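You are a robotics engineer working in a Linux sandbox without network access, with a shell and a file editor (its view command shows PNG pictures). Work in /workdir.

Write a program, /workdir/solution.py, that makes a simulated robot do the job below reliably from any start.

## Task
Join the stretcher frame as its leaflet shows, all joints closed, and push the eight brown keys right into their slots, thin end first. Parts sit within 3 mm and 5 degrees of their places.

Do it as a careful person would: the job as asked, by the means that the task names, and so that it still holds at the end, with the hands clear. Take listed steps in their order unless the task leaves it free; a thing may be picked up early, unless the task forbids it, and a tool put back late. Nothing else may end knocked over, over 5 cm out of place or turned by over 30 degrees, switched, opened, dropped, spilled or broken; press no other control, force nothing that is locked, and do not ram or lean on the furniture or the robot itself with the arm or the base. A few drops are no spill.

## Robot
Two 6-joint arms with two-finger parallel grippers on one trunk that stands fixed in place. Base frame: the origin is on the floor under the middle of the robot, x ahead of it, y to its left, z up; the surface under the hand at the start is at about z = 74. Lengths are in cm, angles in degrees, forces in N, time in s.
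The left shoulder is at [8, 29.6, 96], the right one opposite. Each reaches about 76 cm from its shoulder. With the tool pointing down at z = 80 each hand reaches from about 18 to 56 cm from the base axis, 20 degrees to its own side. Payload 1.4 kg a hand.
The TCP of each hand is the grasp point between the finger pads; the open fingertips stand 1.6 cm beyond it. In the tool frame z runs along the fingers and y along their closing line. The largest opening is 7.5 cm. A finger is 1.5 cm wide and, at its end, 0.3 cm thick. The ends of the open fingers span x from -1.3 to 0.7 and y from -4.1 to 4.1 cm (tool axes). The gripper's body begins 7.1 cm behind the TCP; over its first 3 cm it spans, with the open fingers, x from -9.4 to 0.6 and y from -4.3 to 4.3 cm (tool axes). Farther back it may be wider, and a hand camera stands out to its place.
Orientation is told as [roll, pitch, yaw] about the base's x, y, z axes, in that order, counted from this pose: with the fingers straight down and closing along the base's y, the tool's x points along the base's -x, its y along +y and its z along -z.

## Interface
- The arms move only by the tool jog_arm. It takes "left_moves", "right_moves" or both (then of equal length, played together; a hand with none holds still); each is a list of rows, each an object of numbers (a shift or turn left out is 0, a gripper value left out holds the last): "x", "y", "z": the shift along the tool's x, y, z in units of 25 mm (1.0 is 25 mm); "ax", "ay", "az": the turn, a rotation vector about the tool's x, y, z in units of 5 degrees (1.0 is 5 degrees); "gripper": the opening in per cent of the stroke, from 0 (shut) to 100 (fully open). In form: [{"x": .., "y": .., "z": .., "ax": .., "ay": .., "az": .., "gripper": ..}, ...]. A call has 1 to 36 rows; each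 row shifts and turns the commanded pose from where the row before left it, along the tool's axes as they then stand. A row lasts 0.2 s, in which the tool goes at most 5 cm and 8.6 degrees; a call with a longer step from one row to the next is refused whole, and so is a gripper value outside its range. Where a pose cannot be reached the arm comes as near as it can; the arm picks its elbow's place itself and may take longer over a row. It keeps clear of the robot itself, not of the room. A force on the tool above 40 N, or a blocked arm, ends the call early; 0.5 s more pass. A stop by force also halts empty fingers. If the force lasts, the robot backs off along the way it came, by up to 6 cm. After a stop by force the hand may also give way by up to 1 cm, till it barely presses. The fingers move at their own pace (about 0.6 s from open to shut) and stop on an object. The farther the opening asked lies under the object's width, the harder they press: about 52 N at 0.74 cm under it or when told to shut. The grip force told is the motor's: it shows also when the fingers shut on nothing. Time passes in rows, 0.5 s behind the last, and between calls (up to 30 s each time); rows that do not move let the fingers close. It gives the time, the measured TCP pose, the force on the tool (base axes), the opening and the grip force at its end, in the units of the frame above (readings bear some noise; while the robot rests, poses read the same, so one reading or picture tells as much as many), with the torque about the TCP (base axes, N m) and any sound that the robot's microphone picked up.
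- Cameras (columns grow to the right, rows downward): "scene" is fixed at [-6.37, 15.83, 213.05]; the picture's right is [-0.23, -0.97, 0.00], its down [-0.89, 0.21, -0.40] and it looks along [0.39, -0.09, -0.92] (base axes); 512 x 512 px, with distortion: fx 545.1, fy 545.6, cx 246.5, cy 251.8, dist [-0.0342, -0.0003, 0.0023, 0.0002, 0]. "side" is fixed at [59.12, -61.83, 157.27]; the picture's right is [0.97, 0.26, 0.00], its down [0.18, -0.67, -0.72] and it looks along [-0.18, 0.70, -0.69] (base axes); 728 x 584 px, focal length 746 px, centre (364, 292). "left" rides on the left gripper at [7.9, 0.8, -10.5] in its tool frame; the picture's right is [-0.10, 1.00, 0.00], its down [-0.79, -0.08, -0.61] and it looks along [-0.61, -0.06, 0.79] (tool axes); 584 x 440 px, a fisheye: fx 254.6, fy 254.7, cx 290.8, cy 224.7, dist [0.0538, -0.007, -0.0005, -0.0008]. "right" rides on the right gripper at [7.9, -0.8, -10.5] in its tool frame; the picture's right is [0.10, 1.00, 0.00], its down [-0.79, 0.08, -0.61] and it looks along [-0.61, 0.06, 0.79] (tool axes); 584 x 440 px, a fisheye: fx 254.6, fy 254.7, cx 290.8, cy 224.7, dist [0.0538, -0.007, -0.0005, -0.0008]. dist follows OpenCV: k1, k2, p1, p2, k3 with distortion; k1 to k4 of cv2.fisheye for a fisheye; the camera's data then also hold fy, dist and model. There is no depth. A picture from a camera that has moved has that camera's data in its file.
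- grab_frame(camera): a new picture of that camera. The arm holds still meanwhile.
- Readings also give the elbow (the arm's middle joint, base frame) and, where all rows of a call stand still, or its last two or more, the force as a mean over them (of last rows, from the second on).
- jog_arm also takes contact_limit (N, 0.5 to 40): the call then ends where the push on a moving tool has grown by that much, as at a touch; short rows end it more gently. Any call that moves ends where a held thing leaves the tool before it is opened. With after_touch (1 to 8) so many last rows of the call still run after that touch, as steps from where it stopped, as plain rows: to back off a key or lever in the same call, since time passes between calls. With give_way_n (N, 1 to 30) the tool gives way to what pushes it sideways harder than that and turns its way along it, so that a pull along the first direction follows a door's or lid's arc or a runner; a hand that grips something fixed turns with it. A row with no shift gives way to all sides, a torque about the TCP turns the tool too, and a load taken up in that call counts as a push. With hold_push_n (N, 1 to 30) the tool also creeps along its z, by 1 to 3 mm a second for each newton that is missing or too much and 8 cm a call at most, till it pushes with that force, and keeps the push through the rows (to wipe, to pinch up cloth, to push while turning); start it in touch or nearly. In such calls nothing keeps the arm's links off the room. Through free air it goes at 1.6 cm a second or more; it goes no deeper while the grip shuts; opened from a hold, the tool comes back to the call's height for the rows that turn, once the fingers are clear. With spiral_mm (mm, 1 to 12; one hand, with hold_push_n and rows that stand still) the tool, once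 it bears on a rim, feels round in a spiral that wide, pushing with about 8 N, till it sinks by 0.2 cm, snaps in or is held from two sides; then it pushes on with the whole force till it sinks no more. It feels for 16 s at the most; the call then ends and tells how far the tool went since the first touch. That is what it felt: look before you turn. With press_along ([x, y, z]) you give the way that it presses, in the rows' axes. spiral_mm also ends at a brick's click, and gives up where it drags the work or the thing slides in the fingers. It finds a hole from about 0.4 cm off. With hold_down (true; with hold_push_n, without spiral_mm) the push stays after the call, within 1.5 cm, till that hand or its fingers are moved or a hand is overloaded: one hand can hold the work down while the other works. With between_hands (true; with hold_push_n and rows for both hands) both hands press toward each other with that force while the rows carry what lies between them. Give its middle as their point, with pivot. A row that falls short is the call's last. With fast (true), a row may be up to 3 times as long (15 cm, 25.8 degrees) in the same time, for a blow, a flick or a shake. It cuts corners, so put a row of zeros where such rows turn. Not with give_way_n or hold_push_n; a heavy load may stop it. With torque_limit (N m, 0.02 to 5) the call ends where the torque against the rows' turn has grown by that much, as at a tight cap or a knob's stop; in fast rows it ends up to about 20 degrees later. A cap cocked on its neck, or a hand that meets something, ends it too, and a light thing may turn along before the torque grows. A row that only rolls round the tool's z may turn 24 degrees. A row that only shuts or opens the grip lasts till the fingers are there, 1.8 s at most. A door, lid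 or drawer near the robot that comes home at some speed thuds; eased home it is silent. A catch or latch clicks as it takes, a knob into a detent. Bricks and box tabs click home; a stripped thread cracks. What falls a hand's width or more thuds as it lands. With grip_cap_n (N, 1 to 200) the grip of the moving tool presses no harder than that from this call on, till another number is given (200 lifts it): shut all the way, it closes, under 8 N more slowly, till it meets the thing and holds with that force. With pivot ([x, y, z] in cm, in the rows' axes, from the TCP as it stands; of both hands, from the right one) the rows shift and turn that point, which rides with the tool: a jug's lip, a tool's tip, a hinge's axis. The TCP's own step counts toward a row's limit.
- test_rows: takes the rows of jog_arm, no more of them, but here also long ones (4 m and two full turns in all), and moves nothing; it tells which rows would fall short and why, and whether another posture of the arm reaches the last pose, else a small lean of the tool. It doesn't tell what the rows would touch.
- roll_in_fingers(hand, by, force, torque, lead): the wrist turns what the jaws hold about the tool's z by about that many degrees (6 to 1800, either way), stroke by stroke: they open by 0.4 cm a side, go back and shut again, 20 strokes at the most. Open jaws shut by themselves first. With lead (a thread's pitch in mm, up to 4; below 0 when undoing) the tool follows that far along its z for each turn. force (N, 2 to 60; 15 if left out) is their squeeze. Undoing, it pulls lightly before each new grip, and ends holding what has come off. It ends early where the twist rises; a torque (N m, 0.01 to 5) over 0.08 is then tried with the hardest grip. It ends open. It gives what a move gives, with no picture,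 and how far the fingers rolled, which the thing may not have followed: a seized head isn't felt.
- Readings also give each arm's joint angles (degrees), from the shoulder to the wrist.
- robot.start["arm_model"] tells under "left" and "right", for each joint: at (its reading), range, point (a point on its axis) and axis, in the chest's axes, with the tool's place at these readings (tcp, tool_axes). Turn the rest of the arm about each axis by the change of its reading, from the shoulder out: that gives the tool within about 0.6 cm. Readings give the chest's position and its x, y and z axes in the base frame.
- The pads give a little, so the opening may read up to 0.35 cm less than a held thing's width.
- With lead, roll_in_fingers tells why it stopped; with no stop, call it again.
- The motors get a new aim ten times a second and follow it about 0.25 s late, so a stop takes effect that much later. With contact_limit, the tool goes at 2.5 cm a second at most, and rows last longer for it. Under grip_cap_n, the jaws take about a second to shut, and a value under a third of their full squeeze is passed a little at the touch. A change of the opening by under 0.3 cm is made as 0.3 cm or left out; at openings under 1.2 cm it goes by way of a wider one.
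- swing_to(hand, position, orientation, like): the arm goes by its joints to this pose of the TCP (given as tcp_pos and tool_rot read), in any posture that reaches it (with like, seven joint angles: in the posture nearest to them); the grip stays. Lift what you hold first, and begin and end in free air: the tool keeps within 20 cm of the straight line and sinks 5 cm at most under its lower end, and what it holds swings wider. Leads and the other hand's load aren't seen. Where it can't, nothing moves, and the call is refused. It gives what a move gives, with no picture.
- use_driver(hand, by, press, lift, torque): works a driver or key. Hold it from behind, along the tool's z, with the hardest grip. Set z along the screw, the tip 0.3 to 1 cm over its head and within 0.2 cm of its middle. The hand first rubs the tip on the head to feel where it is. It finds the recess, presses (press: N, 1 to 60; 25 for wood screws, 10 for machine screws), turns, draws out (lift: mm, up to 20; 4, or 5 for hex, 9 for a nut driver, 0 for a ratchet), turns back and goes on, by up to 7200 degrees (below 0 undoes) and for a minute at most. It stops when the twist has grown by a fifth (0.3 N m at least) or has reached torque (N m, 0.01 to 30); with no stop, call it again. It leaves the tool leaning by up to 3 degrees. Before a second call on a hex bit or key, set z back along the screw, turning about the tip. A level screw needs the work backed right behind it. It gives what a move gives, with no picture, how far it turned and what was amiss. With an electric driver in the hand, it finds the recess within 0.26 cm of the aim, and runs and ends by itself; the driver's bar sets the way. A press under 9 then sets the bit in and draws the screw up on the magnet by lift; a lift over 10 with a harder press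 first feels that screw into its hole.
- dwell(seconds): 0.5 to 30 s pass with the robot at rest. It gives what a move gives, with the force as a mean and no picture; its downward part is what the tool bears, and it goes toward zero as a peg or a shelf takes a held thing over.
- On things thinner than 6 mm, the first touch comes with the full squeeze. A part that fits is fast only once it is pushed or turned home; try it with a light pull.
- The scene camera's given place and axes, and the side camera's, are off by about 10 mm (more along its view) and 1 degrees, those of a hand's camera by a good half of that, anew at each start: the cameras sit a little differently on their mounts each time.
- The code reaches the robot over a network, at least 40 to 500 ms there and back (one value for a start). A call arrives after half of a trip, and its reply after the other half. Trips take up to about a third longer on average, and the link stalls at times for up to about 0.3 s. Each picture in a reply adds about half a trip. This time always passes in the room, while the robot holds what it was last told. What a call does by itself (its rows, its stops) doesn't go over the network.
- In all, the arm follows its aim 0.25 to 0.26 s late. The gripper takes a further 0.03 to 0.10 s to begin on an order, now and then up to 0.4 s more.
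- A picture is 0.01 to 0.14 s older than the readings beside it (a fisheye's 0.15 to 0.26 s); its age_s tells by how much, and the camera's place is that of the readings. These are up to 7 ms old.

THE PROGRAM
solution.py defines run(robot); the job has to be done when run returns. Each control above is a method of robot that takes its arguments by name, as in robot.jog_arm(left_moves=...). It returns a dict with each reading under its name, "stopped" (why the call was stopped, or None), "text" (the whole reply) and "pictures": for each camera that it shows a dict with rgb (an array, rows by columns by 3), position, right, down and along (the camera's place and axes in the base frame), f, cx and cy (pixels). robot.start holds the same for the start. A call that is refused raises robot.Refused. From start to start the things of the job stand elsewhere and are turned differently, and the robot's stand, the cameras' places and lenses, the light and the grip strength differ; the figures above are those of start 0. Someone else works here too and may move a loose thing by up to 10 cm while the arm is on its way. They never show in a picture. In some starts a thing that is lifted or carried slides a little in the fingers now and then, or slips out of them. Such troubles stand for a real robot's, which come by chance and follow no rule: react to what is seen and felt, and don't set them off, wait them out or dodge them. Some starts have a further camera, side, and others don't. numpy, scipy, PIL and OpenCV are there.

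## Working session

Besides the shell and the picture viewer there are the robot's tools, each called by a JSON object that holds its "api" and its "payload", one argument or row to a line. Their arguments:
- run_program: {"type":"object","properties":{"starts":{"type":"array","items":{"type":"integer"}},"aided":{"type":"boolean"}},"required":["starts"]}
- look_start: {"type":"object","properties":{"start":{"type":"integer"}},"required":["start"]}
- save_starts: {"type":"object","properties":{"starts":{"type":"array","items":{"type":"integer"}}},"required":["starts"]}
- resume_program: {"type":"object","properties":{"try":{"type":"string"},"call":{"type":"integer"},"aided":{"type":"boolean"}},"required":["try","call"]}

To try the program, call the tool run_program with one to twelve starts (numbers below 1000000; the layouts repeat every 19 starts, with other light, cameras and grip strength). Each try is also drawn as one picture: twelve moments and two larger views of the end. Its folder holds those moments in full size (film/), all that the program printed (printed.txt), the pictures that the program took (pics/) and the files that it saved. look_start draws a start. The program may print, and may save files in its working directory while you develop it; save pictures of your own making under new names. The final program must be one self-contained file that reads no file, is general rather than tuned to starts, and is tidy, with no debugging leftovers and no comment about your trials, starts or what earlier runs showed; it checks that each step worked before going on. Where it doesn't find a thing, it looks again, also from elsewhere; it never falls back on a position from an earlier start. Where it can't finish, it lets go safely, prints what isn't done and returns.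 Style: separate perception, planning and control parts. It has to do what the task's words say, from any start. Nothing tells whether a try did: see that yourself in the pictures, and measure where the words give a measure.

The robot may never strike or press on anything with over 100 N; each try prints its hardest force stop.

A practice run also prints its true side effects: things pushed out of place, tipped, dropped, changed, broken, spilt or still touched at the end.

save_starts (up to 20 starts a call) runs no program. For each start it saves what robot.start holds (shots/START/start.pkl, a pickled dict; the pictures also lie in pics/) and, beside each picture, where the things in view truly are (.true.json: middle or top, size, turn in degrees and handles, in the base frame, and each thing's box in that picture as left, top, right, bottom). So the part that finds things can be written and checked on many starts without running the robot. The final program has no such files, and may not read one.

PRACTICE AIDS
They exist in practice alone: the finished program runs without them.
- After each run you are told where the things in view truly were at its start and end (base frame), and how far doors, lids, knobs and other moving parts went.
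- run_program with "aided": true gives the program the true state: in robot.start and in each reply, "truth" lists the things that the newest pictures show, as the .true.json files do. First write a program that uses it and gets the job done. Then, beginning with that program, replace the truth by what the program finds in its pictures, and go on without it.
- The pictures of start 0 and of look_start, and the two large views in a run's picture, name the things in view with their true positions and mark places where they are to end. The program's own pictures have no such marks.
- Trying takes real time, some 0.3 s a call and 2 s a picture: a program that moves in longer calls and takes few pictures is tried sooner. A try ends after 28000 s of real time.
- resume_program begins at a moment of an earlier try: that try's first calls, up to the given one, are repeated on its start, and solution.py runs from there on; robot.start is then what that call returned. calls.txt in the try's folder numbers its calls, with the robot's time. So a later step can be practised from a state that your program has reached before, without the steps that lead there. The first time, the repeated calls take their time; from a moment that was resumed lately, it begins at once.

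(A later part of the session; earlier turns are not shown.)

View /workdir/pics/m.png

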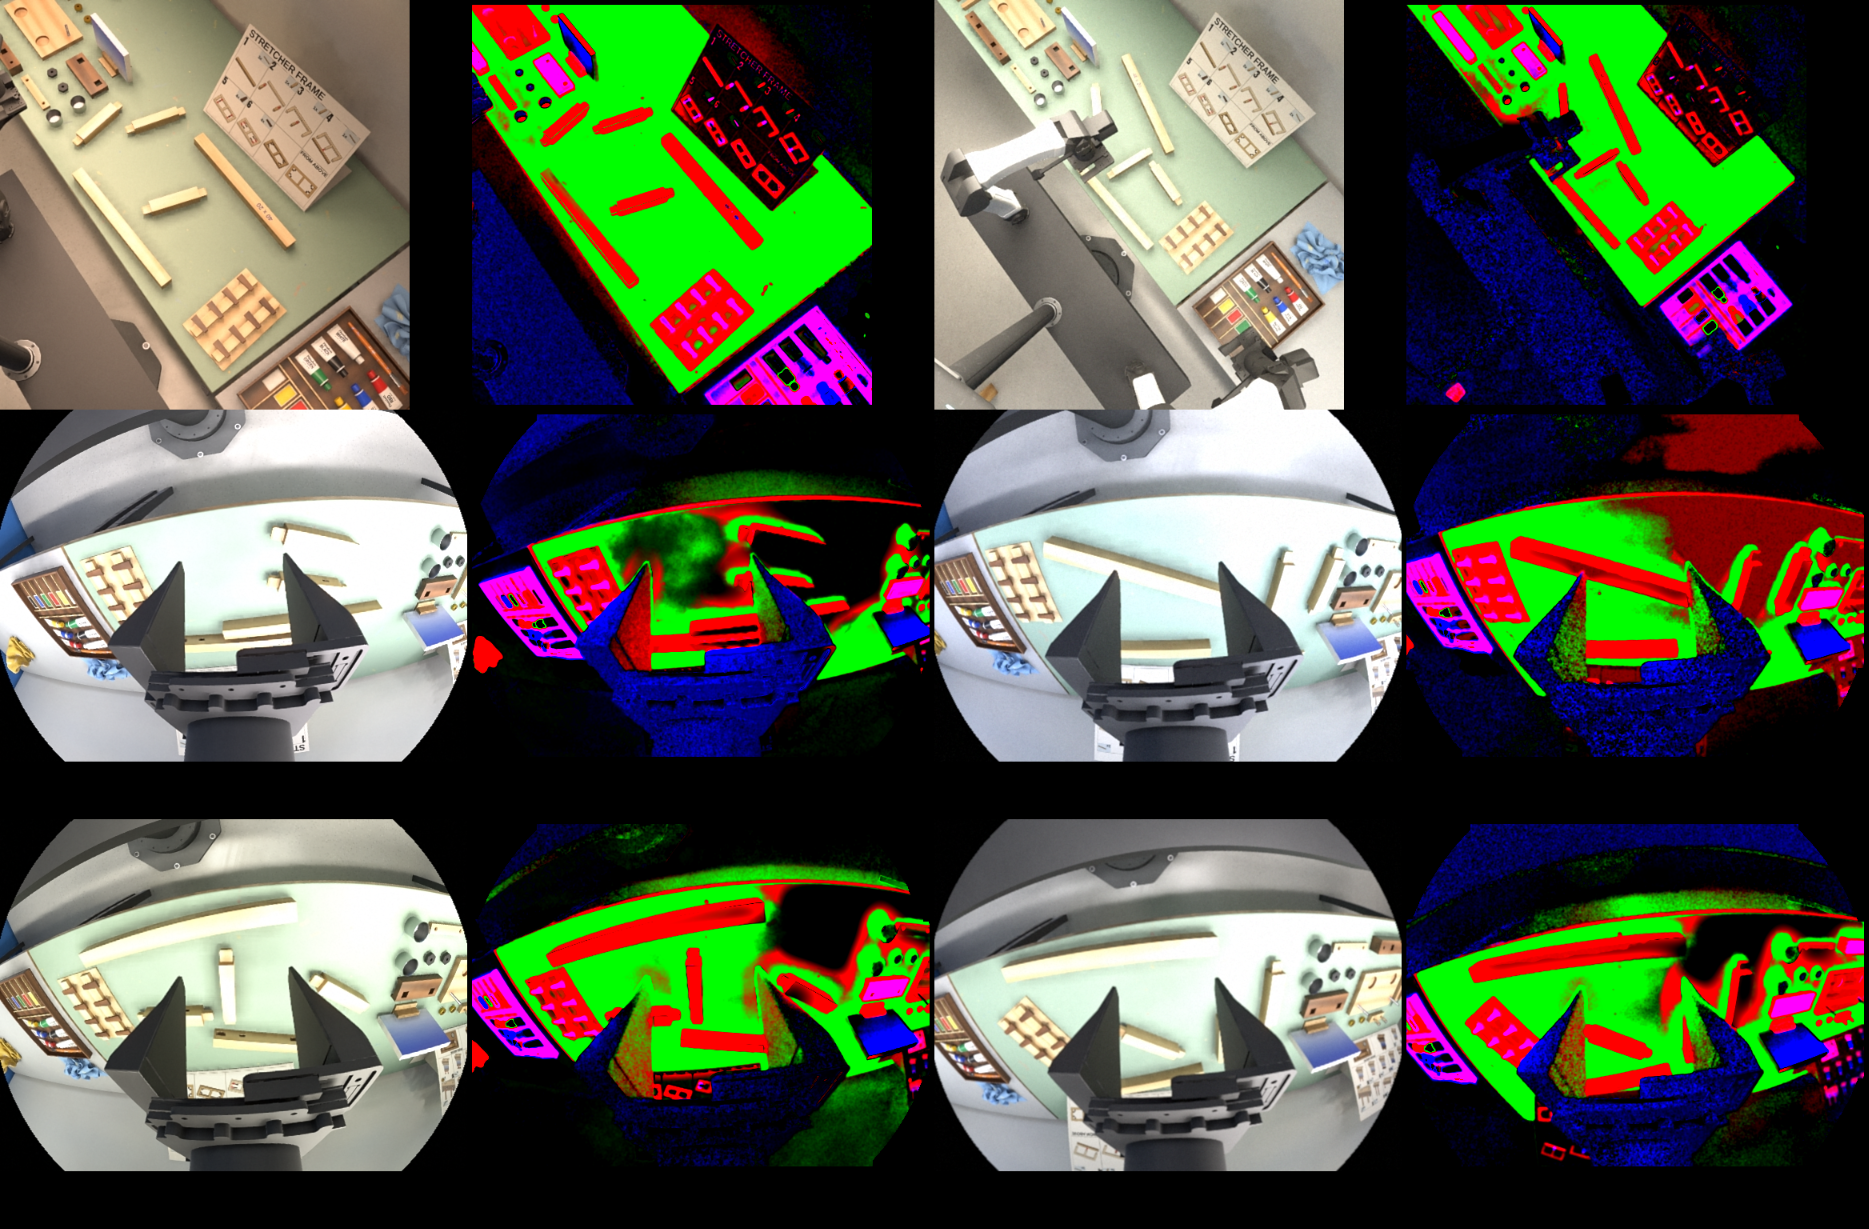

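```bash
cd /workdir && ls src dev && grep -n "class Colours" -A95 src/30_edges.py
```

```text
dev:
all.sh
base.py
cast.py
cast2.py
ck.py
crop.py
devtools.py
ex1.py
ex10.py
ex11.py
ex12.py
ex13.py
ex14.py
ex15.py
ex16.py
ex17.py
ex18.py
ex19.py
ex2.py
ex20.py
ex21.py
ex3.py
ex4.py
ex5.py
ex6.py
ex7.py
ex8.py
ex9.py
exlib.py
exp.py
f.sh
fake.py
g.py
h.sh
harness.py
k.sh
kb.py
kin.py
ks.py
ky.py
lib.py
lib0.py
m.py
mis.py
mont.py
opt.py
p.sh
pl18.py
pl19.py
pl20.py
plotlay.py
pm.py
rg.py
s.sh
slip.py
solution_037.py
src_048
sub.py
surv.py
sv.py
t1.py
t10.py
t11.py
t12.py
t13.py
t14.py
t15.py
t16.py
t17.py
t18.py
t19.py
t2.py
t20.py
t21.py
t22.py
t3.py
t4.py
t5.py
t6.py
t7.py
t8.py
t9.py
tr.py

src:
10_geometry.py
15_kinematics.py
20_shapes.py
30_edges.py
35_search.py
40_world.py
45_eyes.py
50_holds.py
55_space.py
60_plan.py
65_frame.py
70_arm.py
75_skills.py
80_job.py
243:class Colours:
244-    """Maps of how much each pixel looks like bench, pale wood or a brown key, judged against the bench's hue.
245-
246-    Where a pixel glares, it is too bright for its hue to tell; if it outshines the bench around it, it is wood.
247-    """
248-
249-    def __init__(self, view):
250-        smooth = cv2.GaussianBlur(view.rgb, (0, 0), 0.8)
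251-        logs = np.log(smooth + 5)
252-        red, yellow = logs[..., 0] - logs[..., 1], logs[..., 1] - logs[..., 2]
253-        green = (yellow - red > 0.11) & (smooth[..., 1] > 70) & (smooth.max(2) < 250) & view.usable
254-        counts, edges = np.histogram(red[green], np.arange(-0.5, 0.13, 0.02))
255-        peaks = (counts >= 0.2 * counts.max()) & (counts == maximum_filter1d(counts, 7))
256-        green &= np.abs(red - edges[peaks.argmax()] - 0.01) < 0.04      # of the greenish hues, the bench's is the coolest
257-        if not green.any():
258-            green = view.usable
259-        red, yellow, bright = (image - np.median(image[green]) for image in (red, yellow, logs[..., 1]))
260-        lit = (ramp(smooth.max(2), 25, 50) * view.usable).astype(np.float32)
261-        self.bench = lit * ramp(-np.abs(red + 0.02), -0.13, -0.07) * ramp(yellow, -0.12, -0.06)
262-        self.wood = lit * ramp(red, 0.05, 0.12) * ramp(yellow + 0.1 * ramp(bright, 0.1, 0.25), -0.06, 0.02)
263-        self.key = lit * ramp(red - 0.6 * yellow, 0.17, 0.24) * ramp(-bright, 0.0, 0.2) * (red < 0.6)
264-        self.glare = ramp(smooth[..., :2].min(2), 240, 250)
265-        weight, around = (cv2.GaussianBlur(self.bench * image, (0, 0), 15) for image in (1, logs[..., 0]))
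266-        sheen = ramp(smooth[..., 0], 230, 245) * ramp(weight, 0.2, 0.35) * ramp(logs[..., 0] - around / (weight + 1e-3), 0.07, 0.13)
267-        self.bench, self.wood = self.bench * (1 - sheen), np.maximum(self.wood, lit * sheen)
268-
269-
270-def align(view, bodies, group, spread, pivot):
271-    """Searches widely for the motion of a group of bodies that makes their outline part wood from bench.
272-
273-    The group is shifted, and turned about the pivot, within the spread. Gives the motion as a pose.
274-    """
275-    outline = Outline(view, bodies, 8.0)
276-    pairs = np.sort(outline.looks, axis=0)
277-    use = (pairs[0] == BENCH) & (pairs[1] <= BROWN) & np.array([b in group for b in bodies])[outline.body]
278-    if use.sum() < 12:
279-        return np.eye(4)
280-    points = apply(view.pose, outline.points(view, bodies)[use])
281-    inward = outline.normals[use] * np.where(outline.looks[0, use] == BENCH, 1, -1)[:, None]
282-    contrast = view.colours.wood - view.colours.bench
283-    random = np.random.default_rng(0)
284-    spread = np.maximum(spread, 1e-4)
285-    steps, width = np.zeros((1, 6)), spread.copy()
286-    for count, blur in ((1200, 7), (500, 6), (400, 5), (300, 4), (300, 3), (300, 2.5), (200, 2), (200, 2)):
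287-        blur = blur if view.fisheye else max(blur / 2, 1.5)
288-        image = cv2.GaussianBlur(contrast, (0, 0), blur)
289-        drawn = steps[random.integers(len(steps), size=count)] + random.normal(size=(count, 6)) * width
290-        steps = np.vstack([steps, drawn])
291-        turns = Rotation.from_rotvec(-steps[:, 3:], degrees=True).as_matrix()
292-        pixels = view.project((points - pivot) @ turns + pivot + steps[:, None, :3])
293-        score = (sample(image, pixels + blur * inward) - sample(image, pixels - blur * inward)).mean(1)
294-        steps = steps[np.argsort(0.003 * ((steps / spread) ** 2).sum(1) - score)[:12]]
295-        width = width * 0.6
296-    return pose(pivot + steps[0, :3], rot(steps[0, 3:])) @ pose(-pivot)
297-
298-
```

```bash
cd /workdir && cat /tmp/t.py; cat dev/lib.py; cat dev/sv.py; cat dev/surv.py
```

```text
exec(open('/workdir/dev/lib.py').read())
from PIL import Image
st=pickle.load(open('/workdir/shots/85/start.pkl','rb'))
f='/workdir/runs/048_start85/pics/004_scene.png';p=json.load(open(f[:-3]+'json'));p['rgb']=np.array(Image.open(f).convert('RGB'))
class R:
    start=st
    def grab_frame(s,camera): return {'pictures':{'scene':p}}
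E=Eyes(R());W=E.world
for k in ('left','right'): st[k+'_joint angles']=list(st[k+'_joint angles']);st[k+'_joint angles'][0]=70 if k=='left' else -70
W.read(st)
v=E.look('scene');print([None if t.lost else np.round(t.pose[:2,3],1).tolist() for t in W.all])
ims=[]
def maps(v): 
    c=v.colours;return [v.rgb[...,::-1].astype(np.uint8),(np.dstack([c.key,c.bench,c.wood])*255).astype(np.uint8)]
ims+=maps(v)
for s in (5016,5026,5028):
    s2=pickle.load(open(f'/workdir/shots/{s}/start.pkl','rb'));v=View(s2['pictures']['scene']);v.colours=Colours(v);ims+=maps(v)
cv2.imwrite('/workdir/pics/m.png',grid(ims,4))
ims=ims[:4]
for s,c in ((5088,'left'),(5074,'left'),(5016,'left'),(5040,'left')):
    s2=pickle.load(open(f'/workdir/shots/{s}/start.pkl','rb'));v=View(s2['pictures'][c]);v.colours=Colours(v);ims+=maps(v)
cv2.imwrite('/workdir/pics/m.png',cv2.resize(grid(ims,4),None,fx=.8,fy=.8))
import glob,os,pickle,json,sys,time
def source(upto='99'):
    return ''.join(open(f).read() for f in sorted(glob.glob('/workdir/src/*.py')) if os.path.basename(f)[:2]<=upto)
exec(compile(source(os.environ.get('UPTO','99')),'solution','exec'))
def draw(view,bodies,outline=None,sc=2,crop=None):
    im=cv2.resize(view.rgb.astype(np.uint8)[...,::-1],None,fx=sc,fy=sc,interpolation=cv2.INTER_CUBIC)
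    o=outline or Outline(view,bodies)
    px=view.pixels(o.points(view,bodies))
    g=getattr(o,'good',np.ones(len(px),bool))
    for p,k in zip(px,g):
        cv2.circle(im,tuple(np.rint(((p+.5)*sc-.5)*16).astype(int).tolist()),16,(255,0,0) if k else (0,0,255),-1,cv2.LINE_AA,4)
    if crop: im=im[crop[1]*sc:crop[3]*sc,crop[0]*sc:crop[2]*sc]
    return im
def grid(ims,cols):
    H=max(i.shape[0] for i in ims);W=max(i.shape[1] for i in ims)
    ims=[cv2.copyMakeBorder(i,0,H-i.shape[0],0,W-i.shape[1],0) for i in ims]
    while len(ims)%cols: ims.append(np.zeros_like(ims[0]))
    return np.vstack([np.hstack(ims[i:i+cols]) for i in range(0,len(ims),cols)])
def true_pose(t):
    n=t['name'];x,y,z=t['centre'];a=t['yaw']
    if n in('stamped stretcher bar','long stretcher bar'): return 'long',flat(x,y,BAR_Z,a+180)
    if n=='short stretcher bar': return 'short',flat(x,y,BAR_Z,a-90)
    if n=='cross brace': return 'brace',flat(x,y,BAR_Z,a+90)
    if n=='canvas key': return 'key',flat(x,y,75.87,a+90)
    if n=='key rest': return 'rack',flat(x,y,74,a+90)
    return None,None
def read_pose(r,h): return pose(r[h+'_tcp_pos'],Rotation.from_euler('xyz',r[h+'_tool_rot'],degrees=True).as_matrix()@TOOL_DOWN)
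np.set_printoptions(precision=2,suppress=True,linewidth=170)
def load_eyes(n):
    class U(pickle.Unpickler):
        def persistent_load(s,p): return globals()[p]
    return U(open(f'/workdir/recs/eyes{n}.pkl','rb')).load()
def mapim(E,extra=(),sc=1):
    t=E.terrain;im=cv2.cvtColor(np.uint8(255-(t.top-74)*10),8);im[t.bench]=(190,230,190)
    for b,c in [(b,(0,100,200)) for b in E.world.things]+list(extra):
        for blk,m in zip(b.shape.corners,b.shape.material):
            i,j=cells_of(apply(b.pose,blk));cv2.polylines(im,[cv2.convexHull(np.stack([j,i],1))],True,c if m!=HOLE else (0,0,255),1 if m!=HOLE else 2)
    return cv2.resize(np.ascontiguousarray(im[20:340,60:560][::-1,::-1]),None,fx=sc,fy=sc,interpolation=cv2.INTER_AREA)
import cv2,numpy as np,sys
rows=[]
for s in sys.argv[1:]:
    ims=[cv2.imread(f'/workdir/shots/{s}/pics/000_{c}.png') for c in ('scene','left','right')]
    ims=[cv2.resize(i,(int(i.shape[1]*300/i.shape[0]),300),interpolation=cv2.INTER_AREA) for i in ims]
    r=np.hstack(ims);cv2.putText(r,s,(5,20),0,.7,(0,0,255),2);rows.append(r)
if len(rows)%2: rows.append(0*rows[0])
cv2.imwrite('/workdir/pics/m.png',np.vstack([np.hstack(rows[i:i+2]) for i in range(0,len(rows),2)]))
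exec(open('/workdir/dev/lib.py').read())
class R:
    def __init__(s,st): s.start=st
    def grab_frame(s,camera): return s.start
for s in sys.argv[1:]:
    st=pickle.load(open(f'/workdir/shots/{s}/start.pkl','rb'));T=json.load(open(f'/workdir/shots/{s}/pics/000_scene.true.json'))
    T=T['things'] if isinstance(T,dict) else T
    E=Eyes(R(st));W=E.world
    try: E.survey()
    except Exception as e: print(s,'EXC',repr(e));continue
    out='';bad=0
    for g,word in ((W.longs,'stretcher bar'),(W.pieces,''),(W.keys,'canvas key')):
        for t in g:
            if t.lost: out+='-';continue
            d=min([norm(np.array(x['centre'][:2])-t.pose[:2,3]) for x in T if word in x['name']] or [99]);out+='o' if d<5 else 'X';bad+=d>=5
        out+=' '
    print(s,'R' if not W.rack.lost else '-',out,'bench %d'%(E.terrain.bench.sum()*CELL**2),'BAD'*bool(bad),flush=True)
```

```bash
cd /workdir && cat src/35_search.py && sed -n 1,242p src/30_edges.py
```

```text
# ======================================================================================
# Perception: finding parts anywhere in a picture, and telling them apart
# ======================================================================================


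def silhouette(view, bodies):
    """The pixels that these bodies cover."""
    mask = np.zeros(view.usable.shape, np.uint8)
    for body in bodies:
        place = view.local(body)
        for corners in body.shape.corners:
            steps = np.linspace(0, 1, 9)[:, None, None]
            points = apply(place, corners[:4] + steps * (corners[4:] - corners[:4]))
            for piece in zip(points, points[1:]):
                piece = np.vstack(piece)
                piece = piece[piece[:, 2] > 0.5]
                if len(piece) > 2:
                    cv2.fillConvexPoly(mask, cv2.convexHull(np.rint(view.pixels(piece)).astype(np.int32)), 1)
    return mask


def overhead(view, image, xs, ys, z):
    """An image as it lies on a level grid; rows follow x and columns y."""
    points = np.stack(np.broadcast_arrays(xs[:, None], ys[None], z), -1)
    return sample(image.astype(np.float32), view.project(points))


def disc(radius):
    size = 2 * int(round(radius)) + 1
    return cv2.getStructuringElement(cv2.MORPH_ELLIPSE, (size, size))


@functools.cache
def stencil(shape, yaw, step):
    """Weights that are positive on a shape's footprint and negative on a ring around it."""
    corners = apply(flat(0, 0, 0, yaw), shape.corners)[..., 1::-1] / step
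    half = int(np.abs(corners).max()) + 5
    inside = np.zeros((2 * half + 1,) * 2, np.uint8)
    for block in corners:
        cv2.fillConvexPoly(inside, cv2.convexHull(np.rint(16 * (block + half)).astype(np.int32)), 1, shift=4)
    ring, core = cv2.dilate(inside, disc(3)) - inside, cv2.erode(inside, disc(1))
    return (core / core.sum() - ring / ring.sum()).astype(np.float32)


def search(view, shape, height, others, centre, radius):
    """Yields rough level poses of a shape at this height whose footprint has the right colour, the best first.

    Only the square of this radius about the centre is searched; others are the bodies that are accounted for.
    """
    length, width = 2 * shape.half[:2]
    step = 0.16 if shape is KEY else 0.33
    xs, ys = (np.arange(c - radius - length / 2, c + radius + length / 2, step) for c in centre[:2])
    if shape is KEY:
        image, others = view.colours.key, [body for body in others if body.shape.material[0] != WOOD]
    else:
        image = cv2.morphologyEx(view.colours.wood, cv2.MORPH_CLOSE, disc(4 if view.fisheye else 1))
    hidden = np.maximum(silhouette(view, others), ~view.usable)
    levels = height + 0.8 * shape.corners[0, :2, 2]
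    column = np.min([overhead(view, np.maximum(image, hidden), xs, ys, z) for z in levels], 0)
    unknown = np.min([overhead(view, hidden, xs, ys, z) for z in levels], 0)
    evidence = column * (2 - unknown) - 1
    yaws = np.arange(0, 180, 2 if shape.kind is LONG else 6)
    scores = np.array([cv2.filter2D(evidence, -1, stencil(shape, yaw, step)) for yaw in yaws])
    best, cells = scores.max(0), np.stack(np.broadcast_arrays(xs[:, None], ys, height), -1)
    while best.max() > 1.1:
        i, j = np.unravel_index(best.argmax(), best.shape)
        found = flat(*cells[i, j], yaws[scores[:, i, j].argmax()])
        near = np.abs(apply(inverse(found), cells))
        best[(near[..., 0] < 0.7 * length) & (near[..., 1] < 0.9 * width)] = 0
        yield found


def snapped(view, shape, where, others, spread=(0.6, 0.6, 0.002, 0.02, 0.02, 4.0)):
    """A body of this shape, moved from a rough pose onto the picture's edges; merit tells how well it fits."""
    body, axes = Body(shape, where), both(where[:3, :3])
    scenery = [Body(other.shape, other.pose, other.rides, traced=False) for other in others]
    _, outline = fit(view, [body] + scenery, [body], axes @ spread_of(*spread) @ axes.T,
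                     (12, 8, 5, 3, 2) if view.fisheye else (4, 3, 2, 2))
    body.merit = float(np.mean(outline.good / (1 + (outline.error / 0.4) ** 2))) if body.shown else 0.0
    return body


def best_fit(view, shapes, where, others):
    """Like snapped, for the best of several shapes; a bar is taken to lie on its side only if that is plain."""
    bodies = [snapped(view, shape, level(where, rest_height(shape)) if shape.kind in ROLLED else where, others)
              for shape in shapes]
    return max(bodies, key=lambda body: body.merit - 0.08 * (body.shape is not body.shape.kind))


def surface(view, body, points):
    """Where points on a body's surface lie in the picture, and whether each is in plain sight."""
    local = apply(view.local(body), points.reshape(-1, 3))
    distance, _, _ = cast(view, view.bodies, unit(local))
    pixels = view.pixels(local)
    seen = view.inside(pixels) & (np.abs(distance - np.linalg.norm(local, axis=1)) < 0.15)
    return pixels.reshape(points.shape[:-1] + (2,)), seen.reshape(points.shape[:-1])


def absent(view, body):
    """Whether the place where a body's top should show has plainly not its colour."""
    pixels, seen = surface(view, body, lattice(np.linspace(-0.9, 0.9, 16), (-0.2, 0.2), [1]) * body.shape.core)
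    colours = view.colours
    colour = sample(colours.key if body.shape is KEY else np.maximum(colours.wood, colours.glare), pixels)
    return seen.sum() >= 8 and colour[seen].mean() < 0.6


def hole_cue(view, body):
    """Evidence that a bar's holes are in the face that its pose names (above 0) or in the opposite one.

    A face that looks blank counts for little, since a hole seen from above shows its lit floor.
    """
    evidence = 0.0
    patch = lattice((0.0, -1.9, 1.9), [0], np.linspace(-0.4, 0.4, 5)).reshape(3, 5, 3)
    for side in (1, -1):
        for centre in body.shape.holes[np.abs(body.shape.holes[:, 0]) < CORNER_AT - 1]:
            pixels, seen = surface(view, body, centre * (1, side, 1) + patch)
            if seen.all() and norm(pixels[0, -1] - pixels[0, 0]) > 3:
                bright = np.log(sample(view.rgb, pixels)[..., :2].mean(2) + 5)
                evidence += side * np.clip(((bright[1:].min(0) - bright[0]).max() - 0.12) / 0.2, -0.1, 1)
    return evidence


def holes_on_top(view, bar):
    """Whether a bar that lies on its side has its holes up."""
    return hole_cue(view, Body(bar.shape.kind, bar.pose @ pose(matrix=rot((90, 0, 0))))) > 0.4


def stamp_cue(view, body):
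    """How much darker and bluer than elsewhere the most inked stretch of a long bar's top is."""
    across = np.linspace(-1.2, 1.2, 13)
    points = lattice(np.arange(-18, 18.1, 0.2), across, [BAR_HEIGHT / 2]).reshape(-1, len(across), 3)
    pixels, seen = surface(view, body, points)
    seen = seen.all(1) & (np.linalg.norm(pixels[:, -1] - pixels[:, 0], axis=1) > 5)
    if seen.sum() < 60:
        return 0.0
    logs = np.log(sample(view.rgb, pixels[seen]) + 5)
    contrast = logs[:, 3:-3] - logs[:, [0, 1, -2, -1]].mean(1, keepdims=True)
    contrast -= np.median(contrast, 0)
    ink = np.minimum(-contrast[..., 0], contrast[..., 2] - contrast[..., 0]).mean(1)
    return np.convolve(ink, np.ones(25) / 25, "valid").max()


# ======================================================================================
# Perception: fitting shapes to the edges in a picture
# ======================================================================================

# How bright and how red each material looks, on a rough scale.
LOOK_BRIGHT = np.array([0.0, 0.5, -0.4, -0.4, -1.6, -1.6, 0.0])
LOOK_RED = np.array([-1.0, 0.4, 0.3, 1.0, 0.5, 0.0, 0.0])
GAMMA = 1.4        # brings pixel values near to the scale on which the lens blurs


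class Body:
    """A shape at a pose."""

    def __init__(self, shape, where, rides=False, traced=True):
        self.shape, self.pose = shape, where
        self.rides = rides          # the pose is told in the camera's frame
        self.traced = traced        # False: it only hides other things
        self.shown = self.matched = 0

    @property
    def share(self):
        """How much of its outline was found in the last picture."""
        return self.matched / max(self.shown, 1)


class View:
    """One picture with its lens and the pose that the camera is believed to have."""

    def __init__(self, picture):
        self.rgb = np.asarray(picture["rgb"], np.float32)
        self.focal = np.array([picture["f"], picture.get("fy", picture["f"])], float)
        self.centre = np.array([picture["cx"], picture["cy"]], float)
        self.dist = np.array(picture.get("dist", np.zeros(5)), float)
        self.fisheye = picture.get("model") == "fisheye"
        axes = np.stack([picture["right"], picture["down"], picture["along"]], 1)
        self.pose = pose(picture["position"], Rotation.from_matrix(axes).as_matrix())
        self.seen, self.misfits = [], []
        lit = cv2.blur(self.rgb.max(2), (5, 5)) > 9
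        self.usable = cv2.erode(cv2.morphologyEx(lit.astype(np.uint8), cv2.MORPH_CLOSE, np.ones((15, 15))),
                                np.ones((13, 13)), borderValue=0) > 0

    def pixels(self, local):
        """Picture points of points in the camera's frame."""
        x, y, z = np.moveaxis(local, -1, 0)
        k = self.dist
        if self.fisheye:
            r = np.hypot(x, y) + 1e-9
            t = np.minimum(np.arctan2(r, z), 1.7)
            t2 = t * t
            scale = t * (1 + t2 * (k[0] + t2 * (k[1] + t2 * (k[2] + t2 * k[3])))) / r
            u, v = x * scale, y * scale
        else:
            z = np.maximum(z, 1e-3)
            x, y = np.clip(x / z, -1.2, 1.2), np.clip(y / z, -1.2, 1.2)
            r2 = x * x + y * y
            scale = 1 + r2 * (k[0] + r2 * (k[1] + r2 * k[4]))
            u = x * scale + 2 * k[2] * x * y + k[3] * (r2 + 2 * x * x)
            v = y * scale + 2 * k[3] * x * y + k[2] * (r2 + 2 * y * y)
        return np.stack([u, v], -1) * self.focal + self.centre

    def project(self, points):
        return self.pixels(apply(inverse(self.pose), points))

    def inside(self, pixels):
        rows, columns = self.usable.shape
        u = np.clip(np.rint(pixels[..., 0]).astype(int), 0, columns - 1)
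        v = np.clip(np.rint(pixels[..., 1]).astype(int), 0, rows - 1)
        return self.usable[v, u]

    def local(self, body):
        return body.pose if body.rides else inverse(self.pose) @ body.pose


def sample(image, pixels):
    """Values of an image at an array of picture points."""
    grid = pixels.reshape(pixels.shape[0], -1, 2).astype(np.float32)
    values = cv2.remap(image, grid, None, cv2.INTER_LINEAR, borderMode=cv2.BORDER_REPLICATE)
    return values.reshape(pixels.shape[:-1] + image.shape[2:])


def cast(view, bodies, rays):
    """For unit rays in the camera's frame: the distance, body and look of what each one meets."""
    distance = np.full(len(rays), np.inf)
    owner = np.full(len(rays), -1)
    look = np.full(len(rays), BENCH)
    up = view.pose[2, :3]
    for index, body in enumerate(bodies):
        shape, place = body.shape, view.local(body)
        corners = apply(place, shape.corners.reshape(-1, 3))
        middle = corners.mean(0)
        radius = np.linalg.norm(corners - middle, axis=1).max()
        near = np.flatnonzero(np.linalg.norm(np.cross(rays, middle), axis=1) < radius)
        if not len(near):
            continue
        normal = shape.normal @ place[:3, :3].T
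        slope = np.einsum("bfk,nk->nbf", normal, rays[near])
        reach = (shape.offset + normal @ place[:3, 3]) / np.where(np.abs(slope) < 1e-9, 1e-9, slope)
        entries = np.where(slope < 0, reach, -np.inf)
        enter, leave = entries.max(2), np.where(slope < 0, np.inf, reach).min(2)
        enter = np.where((enter < leave) & (enter > 0), enter, np.inf)
        block = enter.argmin(1)
        rows = np.arange(len(near))
        first = enter[rows, block]
        material = shape.material[block]
        upright = normal[block, entries[rows, block].argmax(1)] @ up < 0.5
        material = np.where((material == WOOD) & upright, WOOD_SIDE, material)
        closer = first < distance[near]
        hit = near[closer]
        distance[hit], owner[hit], look[hit] = first[closer], index, material[closer]
    return distance, owner, look


class Outline:
    """The points on edges of the bodies that should show in a view, with the looks on both sides."""

    def __init__(self, view, bodies, pitch=4.0):
        found = []
        for index, body in enumerate(bodies):
            if not body.traced:
                continue
            shape, place = body.shape, view.local(body)
            points = apply(place, shape.points)
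            tangents = shape.tangents @ place[:3, :3].T
            facing = (np.einsum("nsk,nk->ns", shape.sides @ place[:3, :3].T, points) < 0).any(1)
            pixels = view.pixels(points)
            along = view.pixels(points + shape.spacing * tangents) - pixels
            every = 2 ** np.clip(np.rint(np.log2(pitch / (np.linalg.norm(along, axis=1) + 1e-6))), 0, 6)
            keep = np.flatnonzero(facing & view.inside(pixels) & ((shape.rank + every // 2) % every == 0))
            found.append((np.full(len(keep), index), keep, points[keep], tangents[keep], along[keep]))
        body, number, points, tangents, along = (np.concatenate(column) for column in zip(*found))
        depth = np.linalg.norm(points, axis=1)
        across = unit(np.cross(points, tangents)) * (depth / view.focal[0])[:, None]
        normals = unit(along[:, ::-1] * (1, -1))
        normals *= np.sign(((view.pixels(points + across) - view.pixels(points)) * normals).sum(1))[:, None]
        offsets = np.array([-0.3, 0.3, -2.0, 2.0])[:, None, None]
        distance, owner, look = (a.reshape(4, -1) for a in
                                 cast(view, bodies, unit(points + offsets * across).reshape(-1, 3)))
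        own = ((owner[:2] == body) & (np.abs(distance[:2] - depth) < 0.02 * depth)).any(0)
        covered = (distance[:2] < 0.98 * depth).any(0) | ((distance[2:] < 0.98 * depth) & (owner[2:] != body)).any(0)
        bright = LOOK_BRIGHT[look[1]] - LOOK_BRIGHT[look[0]]
        red = LOOK_RED[look[1]] - LOOK_RED[look[0]]
        on_bench = (look[:2] == BENCH).any(0) & ~(look[:2] == FINGER).any(0)
        keep = own & ~covered & (look[0] != look[1]) & ~(look == UNKNOWN).any(0)
        self.body, self.number, self.normals = body[keep], number[keep], normals[keep]
        self.looks = look[:2, keep]
        self.clean = (look[:2] == look[2:]).all(0)[keep]
        self.signature = unit(np.stack([np.where(on_bench, 0.25, 1.0) * bright, red], 1))[keep]

    def points(self, view, bodies):
        """The outline in the camera's frame, at the present poses."""
        out = np.zeros((len(self.body), 3))
        for index in np.unique(self.body):
            mine = self.body == index
            out[mine] = apply(view.local(bodies[index]), bodies[index].shape.points[self.number[mine]])
        return out


def trace(view, outline, pixels, reach):
    """Looks along each normal for the expected step in colour; gives its offset and whether it is there."""
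    offsets = np.arange(-reach - 3.0, reach + 3.01, 0.5)
    along = outline.normals[:, ::-1] * (1, -1)
    grid = (pixels[:, None, None] + offsets[None, :, None, None] * outline.normals[:, None, None]
            + np.array([-1.5, -0.5, 0.5, 1.5])[None, None, :, None] * along[:, None, None])
    colour = sample(view.rgb, grid).mean(2)
    logs = np.log(colour + 10)
    bright, red = logs[..., :2].mean(2), 3.5 * (logs[..., 0] - logs[..., 1])
    signal = outline.signature[:, :1] * bright + outline.signature[:, 1:] * red
    step = (signal[:, 6:] + signal[:, 5:-1] - signal[:, 1:-5] - signal[:, :-6])[:, 3:-3] / 2
    middle = offsets[6:-6]
    peak = np.ones_like(step, bool)
    peak[:, 1:] &= step[:, 1:] >= step[:, :-1]
    peak[:, :-1] &= step[:, :-1] >= step[:, 1:]
    merit = np.sqrt(np.maximum(step, 0)) * peak * (1 - 0.5 * (middle / reach) ** 2)
    best = merit.argmax(1)
    rows = np.arange(len(best))
    found = (step[rows, best] > 0.13) & (best > 0) & (best < len(middle) - 1)
    window = colour[rows[:, None], best[:, None] + 6 + np.arange(-4, 5)] ** GAMMA
    mix = np.stack([window[..., :2].mean(2), 3.0 * (window[..., 0] - window[..., 1])], 2)
    rise = np.einsum("nsk,nk->ns", np.diff(mix, axis=1), mix[:, -1] - mix[:, 0])
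    rise = np.maximum(rise - 0.3 * rise.max(1, keepdims=True), 0)
    fine = rise @ (0.5 * np.arange(-3.5, 4)) / (rise.sum(1) + 1e-9)
    return middle[best] + fine, found


def fit(view, bodies, free=(), covariance=None, reaches=(8, 5, 3, 2), start=None):
    """Moves the free things (the view or bodies) until the outlines lie on the picture's edges.

    covariance tells how far they may stray from start, their poses as first believed. Each body is
    told how many of its outline points should show and how many matched. Gives the new covariance
    and the outline.
    """
    start = start or [thing.pose.copy() for thing in free]
    prior = np.linalg.inv(covariance) if free else np.zeros((0, 0))
    normal = prior
    for reach in reaches:
        outline = Outline(view, bodies, 4.0 if reach < 5 else 7.0)
        if len(outline.body) < 4:
            error, found = np.zeros(len(outline.body)), np.zeros(len(outline.body), bool)
            break
        points = outline.points(view, bodies)
        pixels = view.pixels(points)
        offset, found = trace(view, outline, pixels, reach)
        target = pixels + offset[:, None] * outline.normals
        riding = np.array([body.rides for body in bodies])[outline.body]
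        for scale in (0.6 * reach, 0.35 * reach, 0.2 * reach):
            error = ((target - pixels) * outline.normals).sum(1)
            if not free:
                break
            slope = np.stack([((view.pixels(points + 0.01 * e) - pixels) * outline.normals).sum(1) * 100
                              for e in np.eye(3)], 1)
            jacobian = np.zeros((len(points), len(prior)))
            for k, thing in enumerate(free):
                if thing is view:
                    mine, origin, sign, axes = ~riding, 0.0, -1, view.pose[:3, :3]
                else:
                    mine, origin, sign = outline.body == bodies.index(thing), view.local(thing)[:3, 3], 1
                    axes = np.eye(3) if thing.rides else view.pose[:3, :3]
                jacobian[mine, 6 * k:6 * k + 3] = sign * slope[mine] @ axes.T
                jacobian[mine, 6 * k + 3:6 * k + 6] = sign * np.radians(
                    np.cross(points[mine] - origin, slope[mine]) @ axes.T)
            weight = found * np.where(outline.clean, 1.0, 0.4) / (1 + (error / max(scale, 0.5)) ** 2) ** 2
            weight /= max(0.8, 0.3 * reach) ** 2
            drift = np.concatenate([difference(thing.pose, p) for thing, p in zip(free, start)])
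            normal = prior + jacobian.T @ (weight[:, None] * jacobian)
            step = np.linalg.solve(normal, jacobian.T @ (weight * error) - prior @ drift)
            for k, thing in enumerate(free):
                thing.pose = nudged(thing.pose, step[6 * k:6 * k + 6])
            points = outline.points(view, bodies)
            pixels = view.pixels(points)
        outline.target, outline.found = target, found
    good = found & (np.abs(error) < 1.0)
    for index, body in enumerate(bodies):
        if body.traced:
            body.shown, body.matched = int((outline.body == index).sum()), int(good[outline.body == index].sum())
    outline.error, outline.good = error, good
    return np.linalg.inv(normal), outline


def ramp(values, low, high):
    return np.clip((values - low) / (high - low), 0, 1)
```

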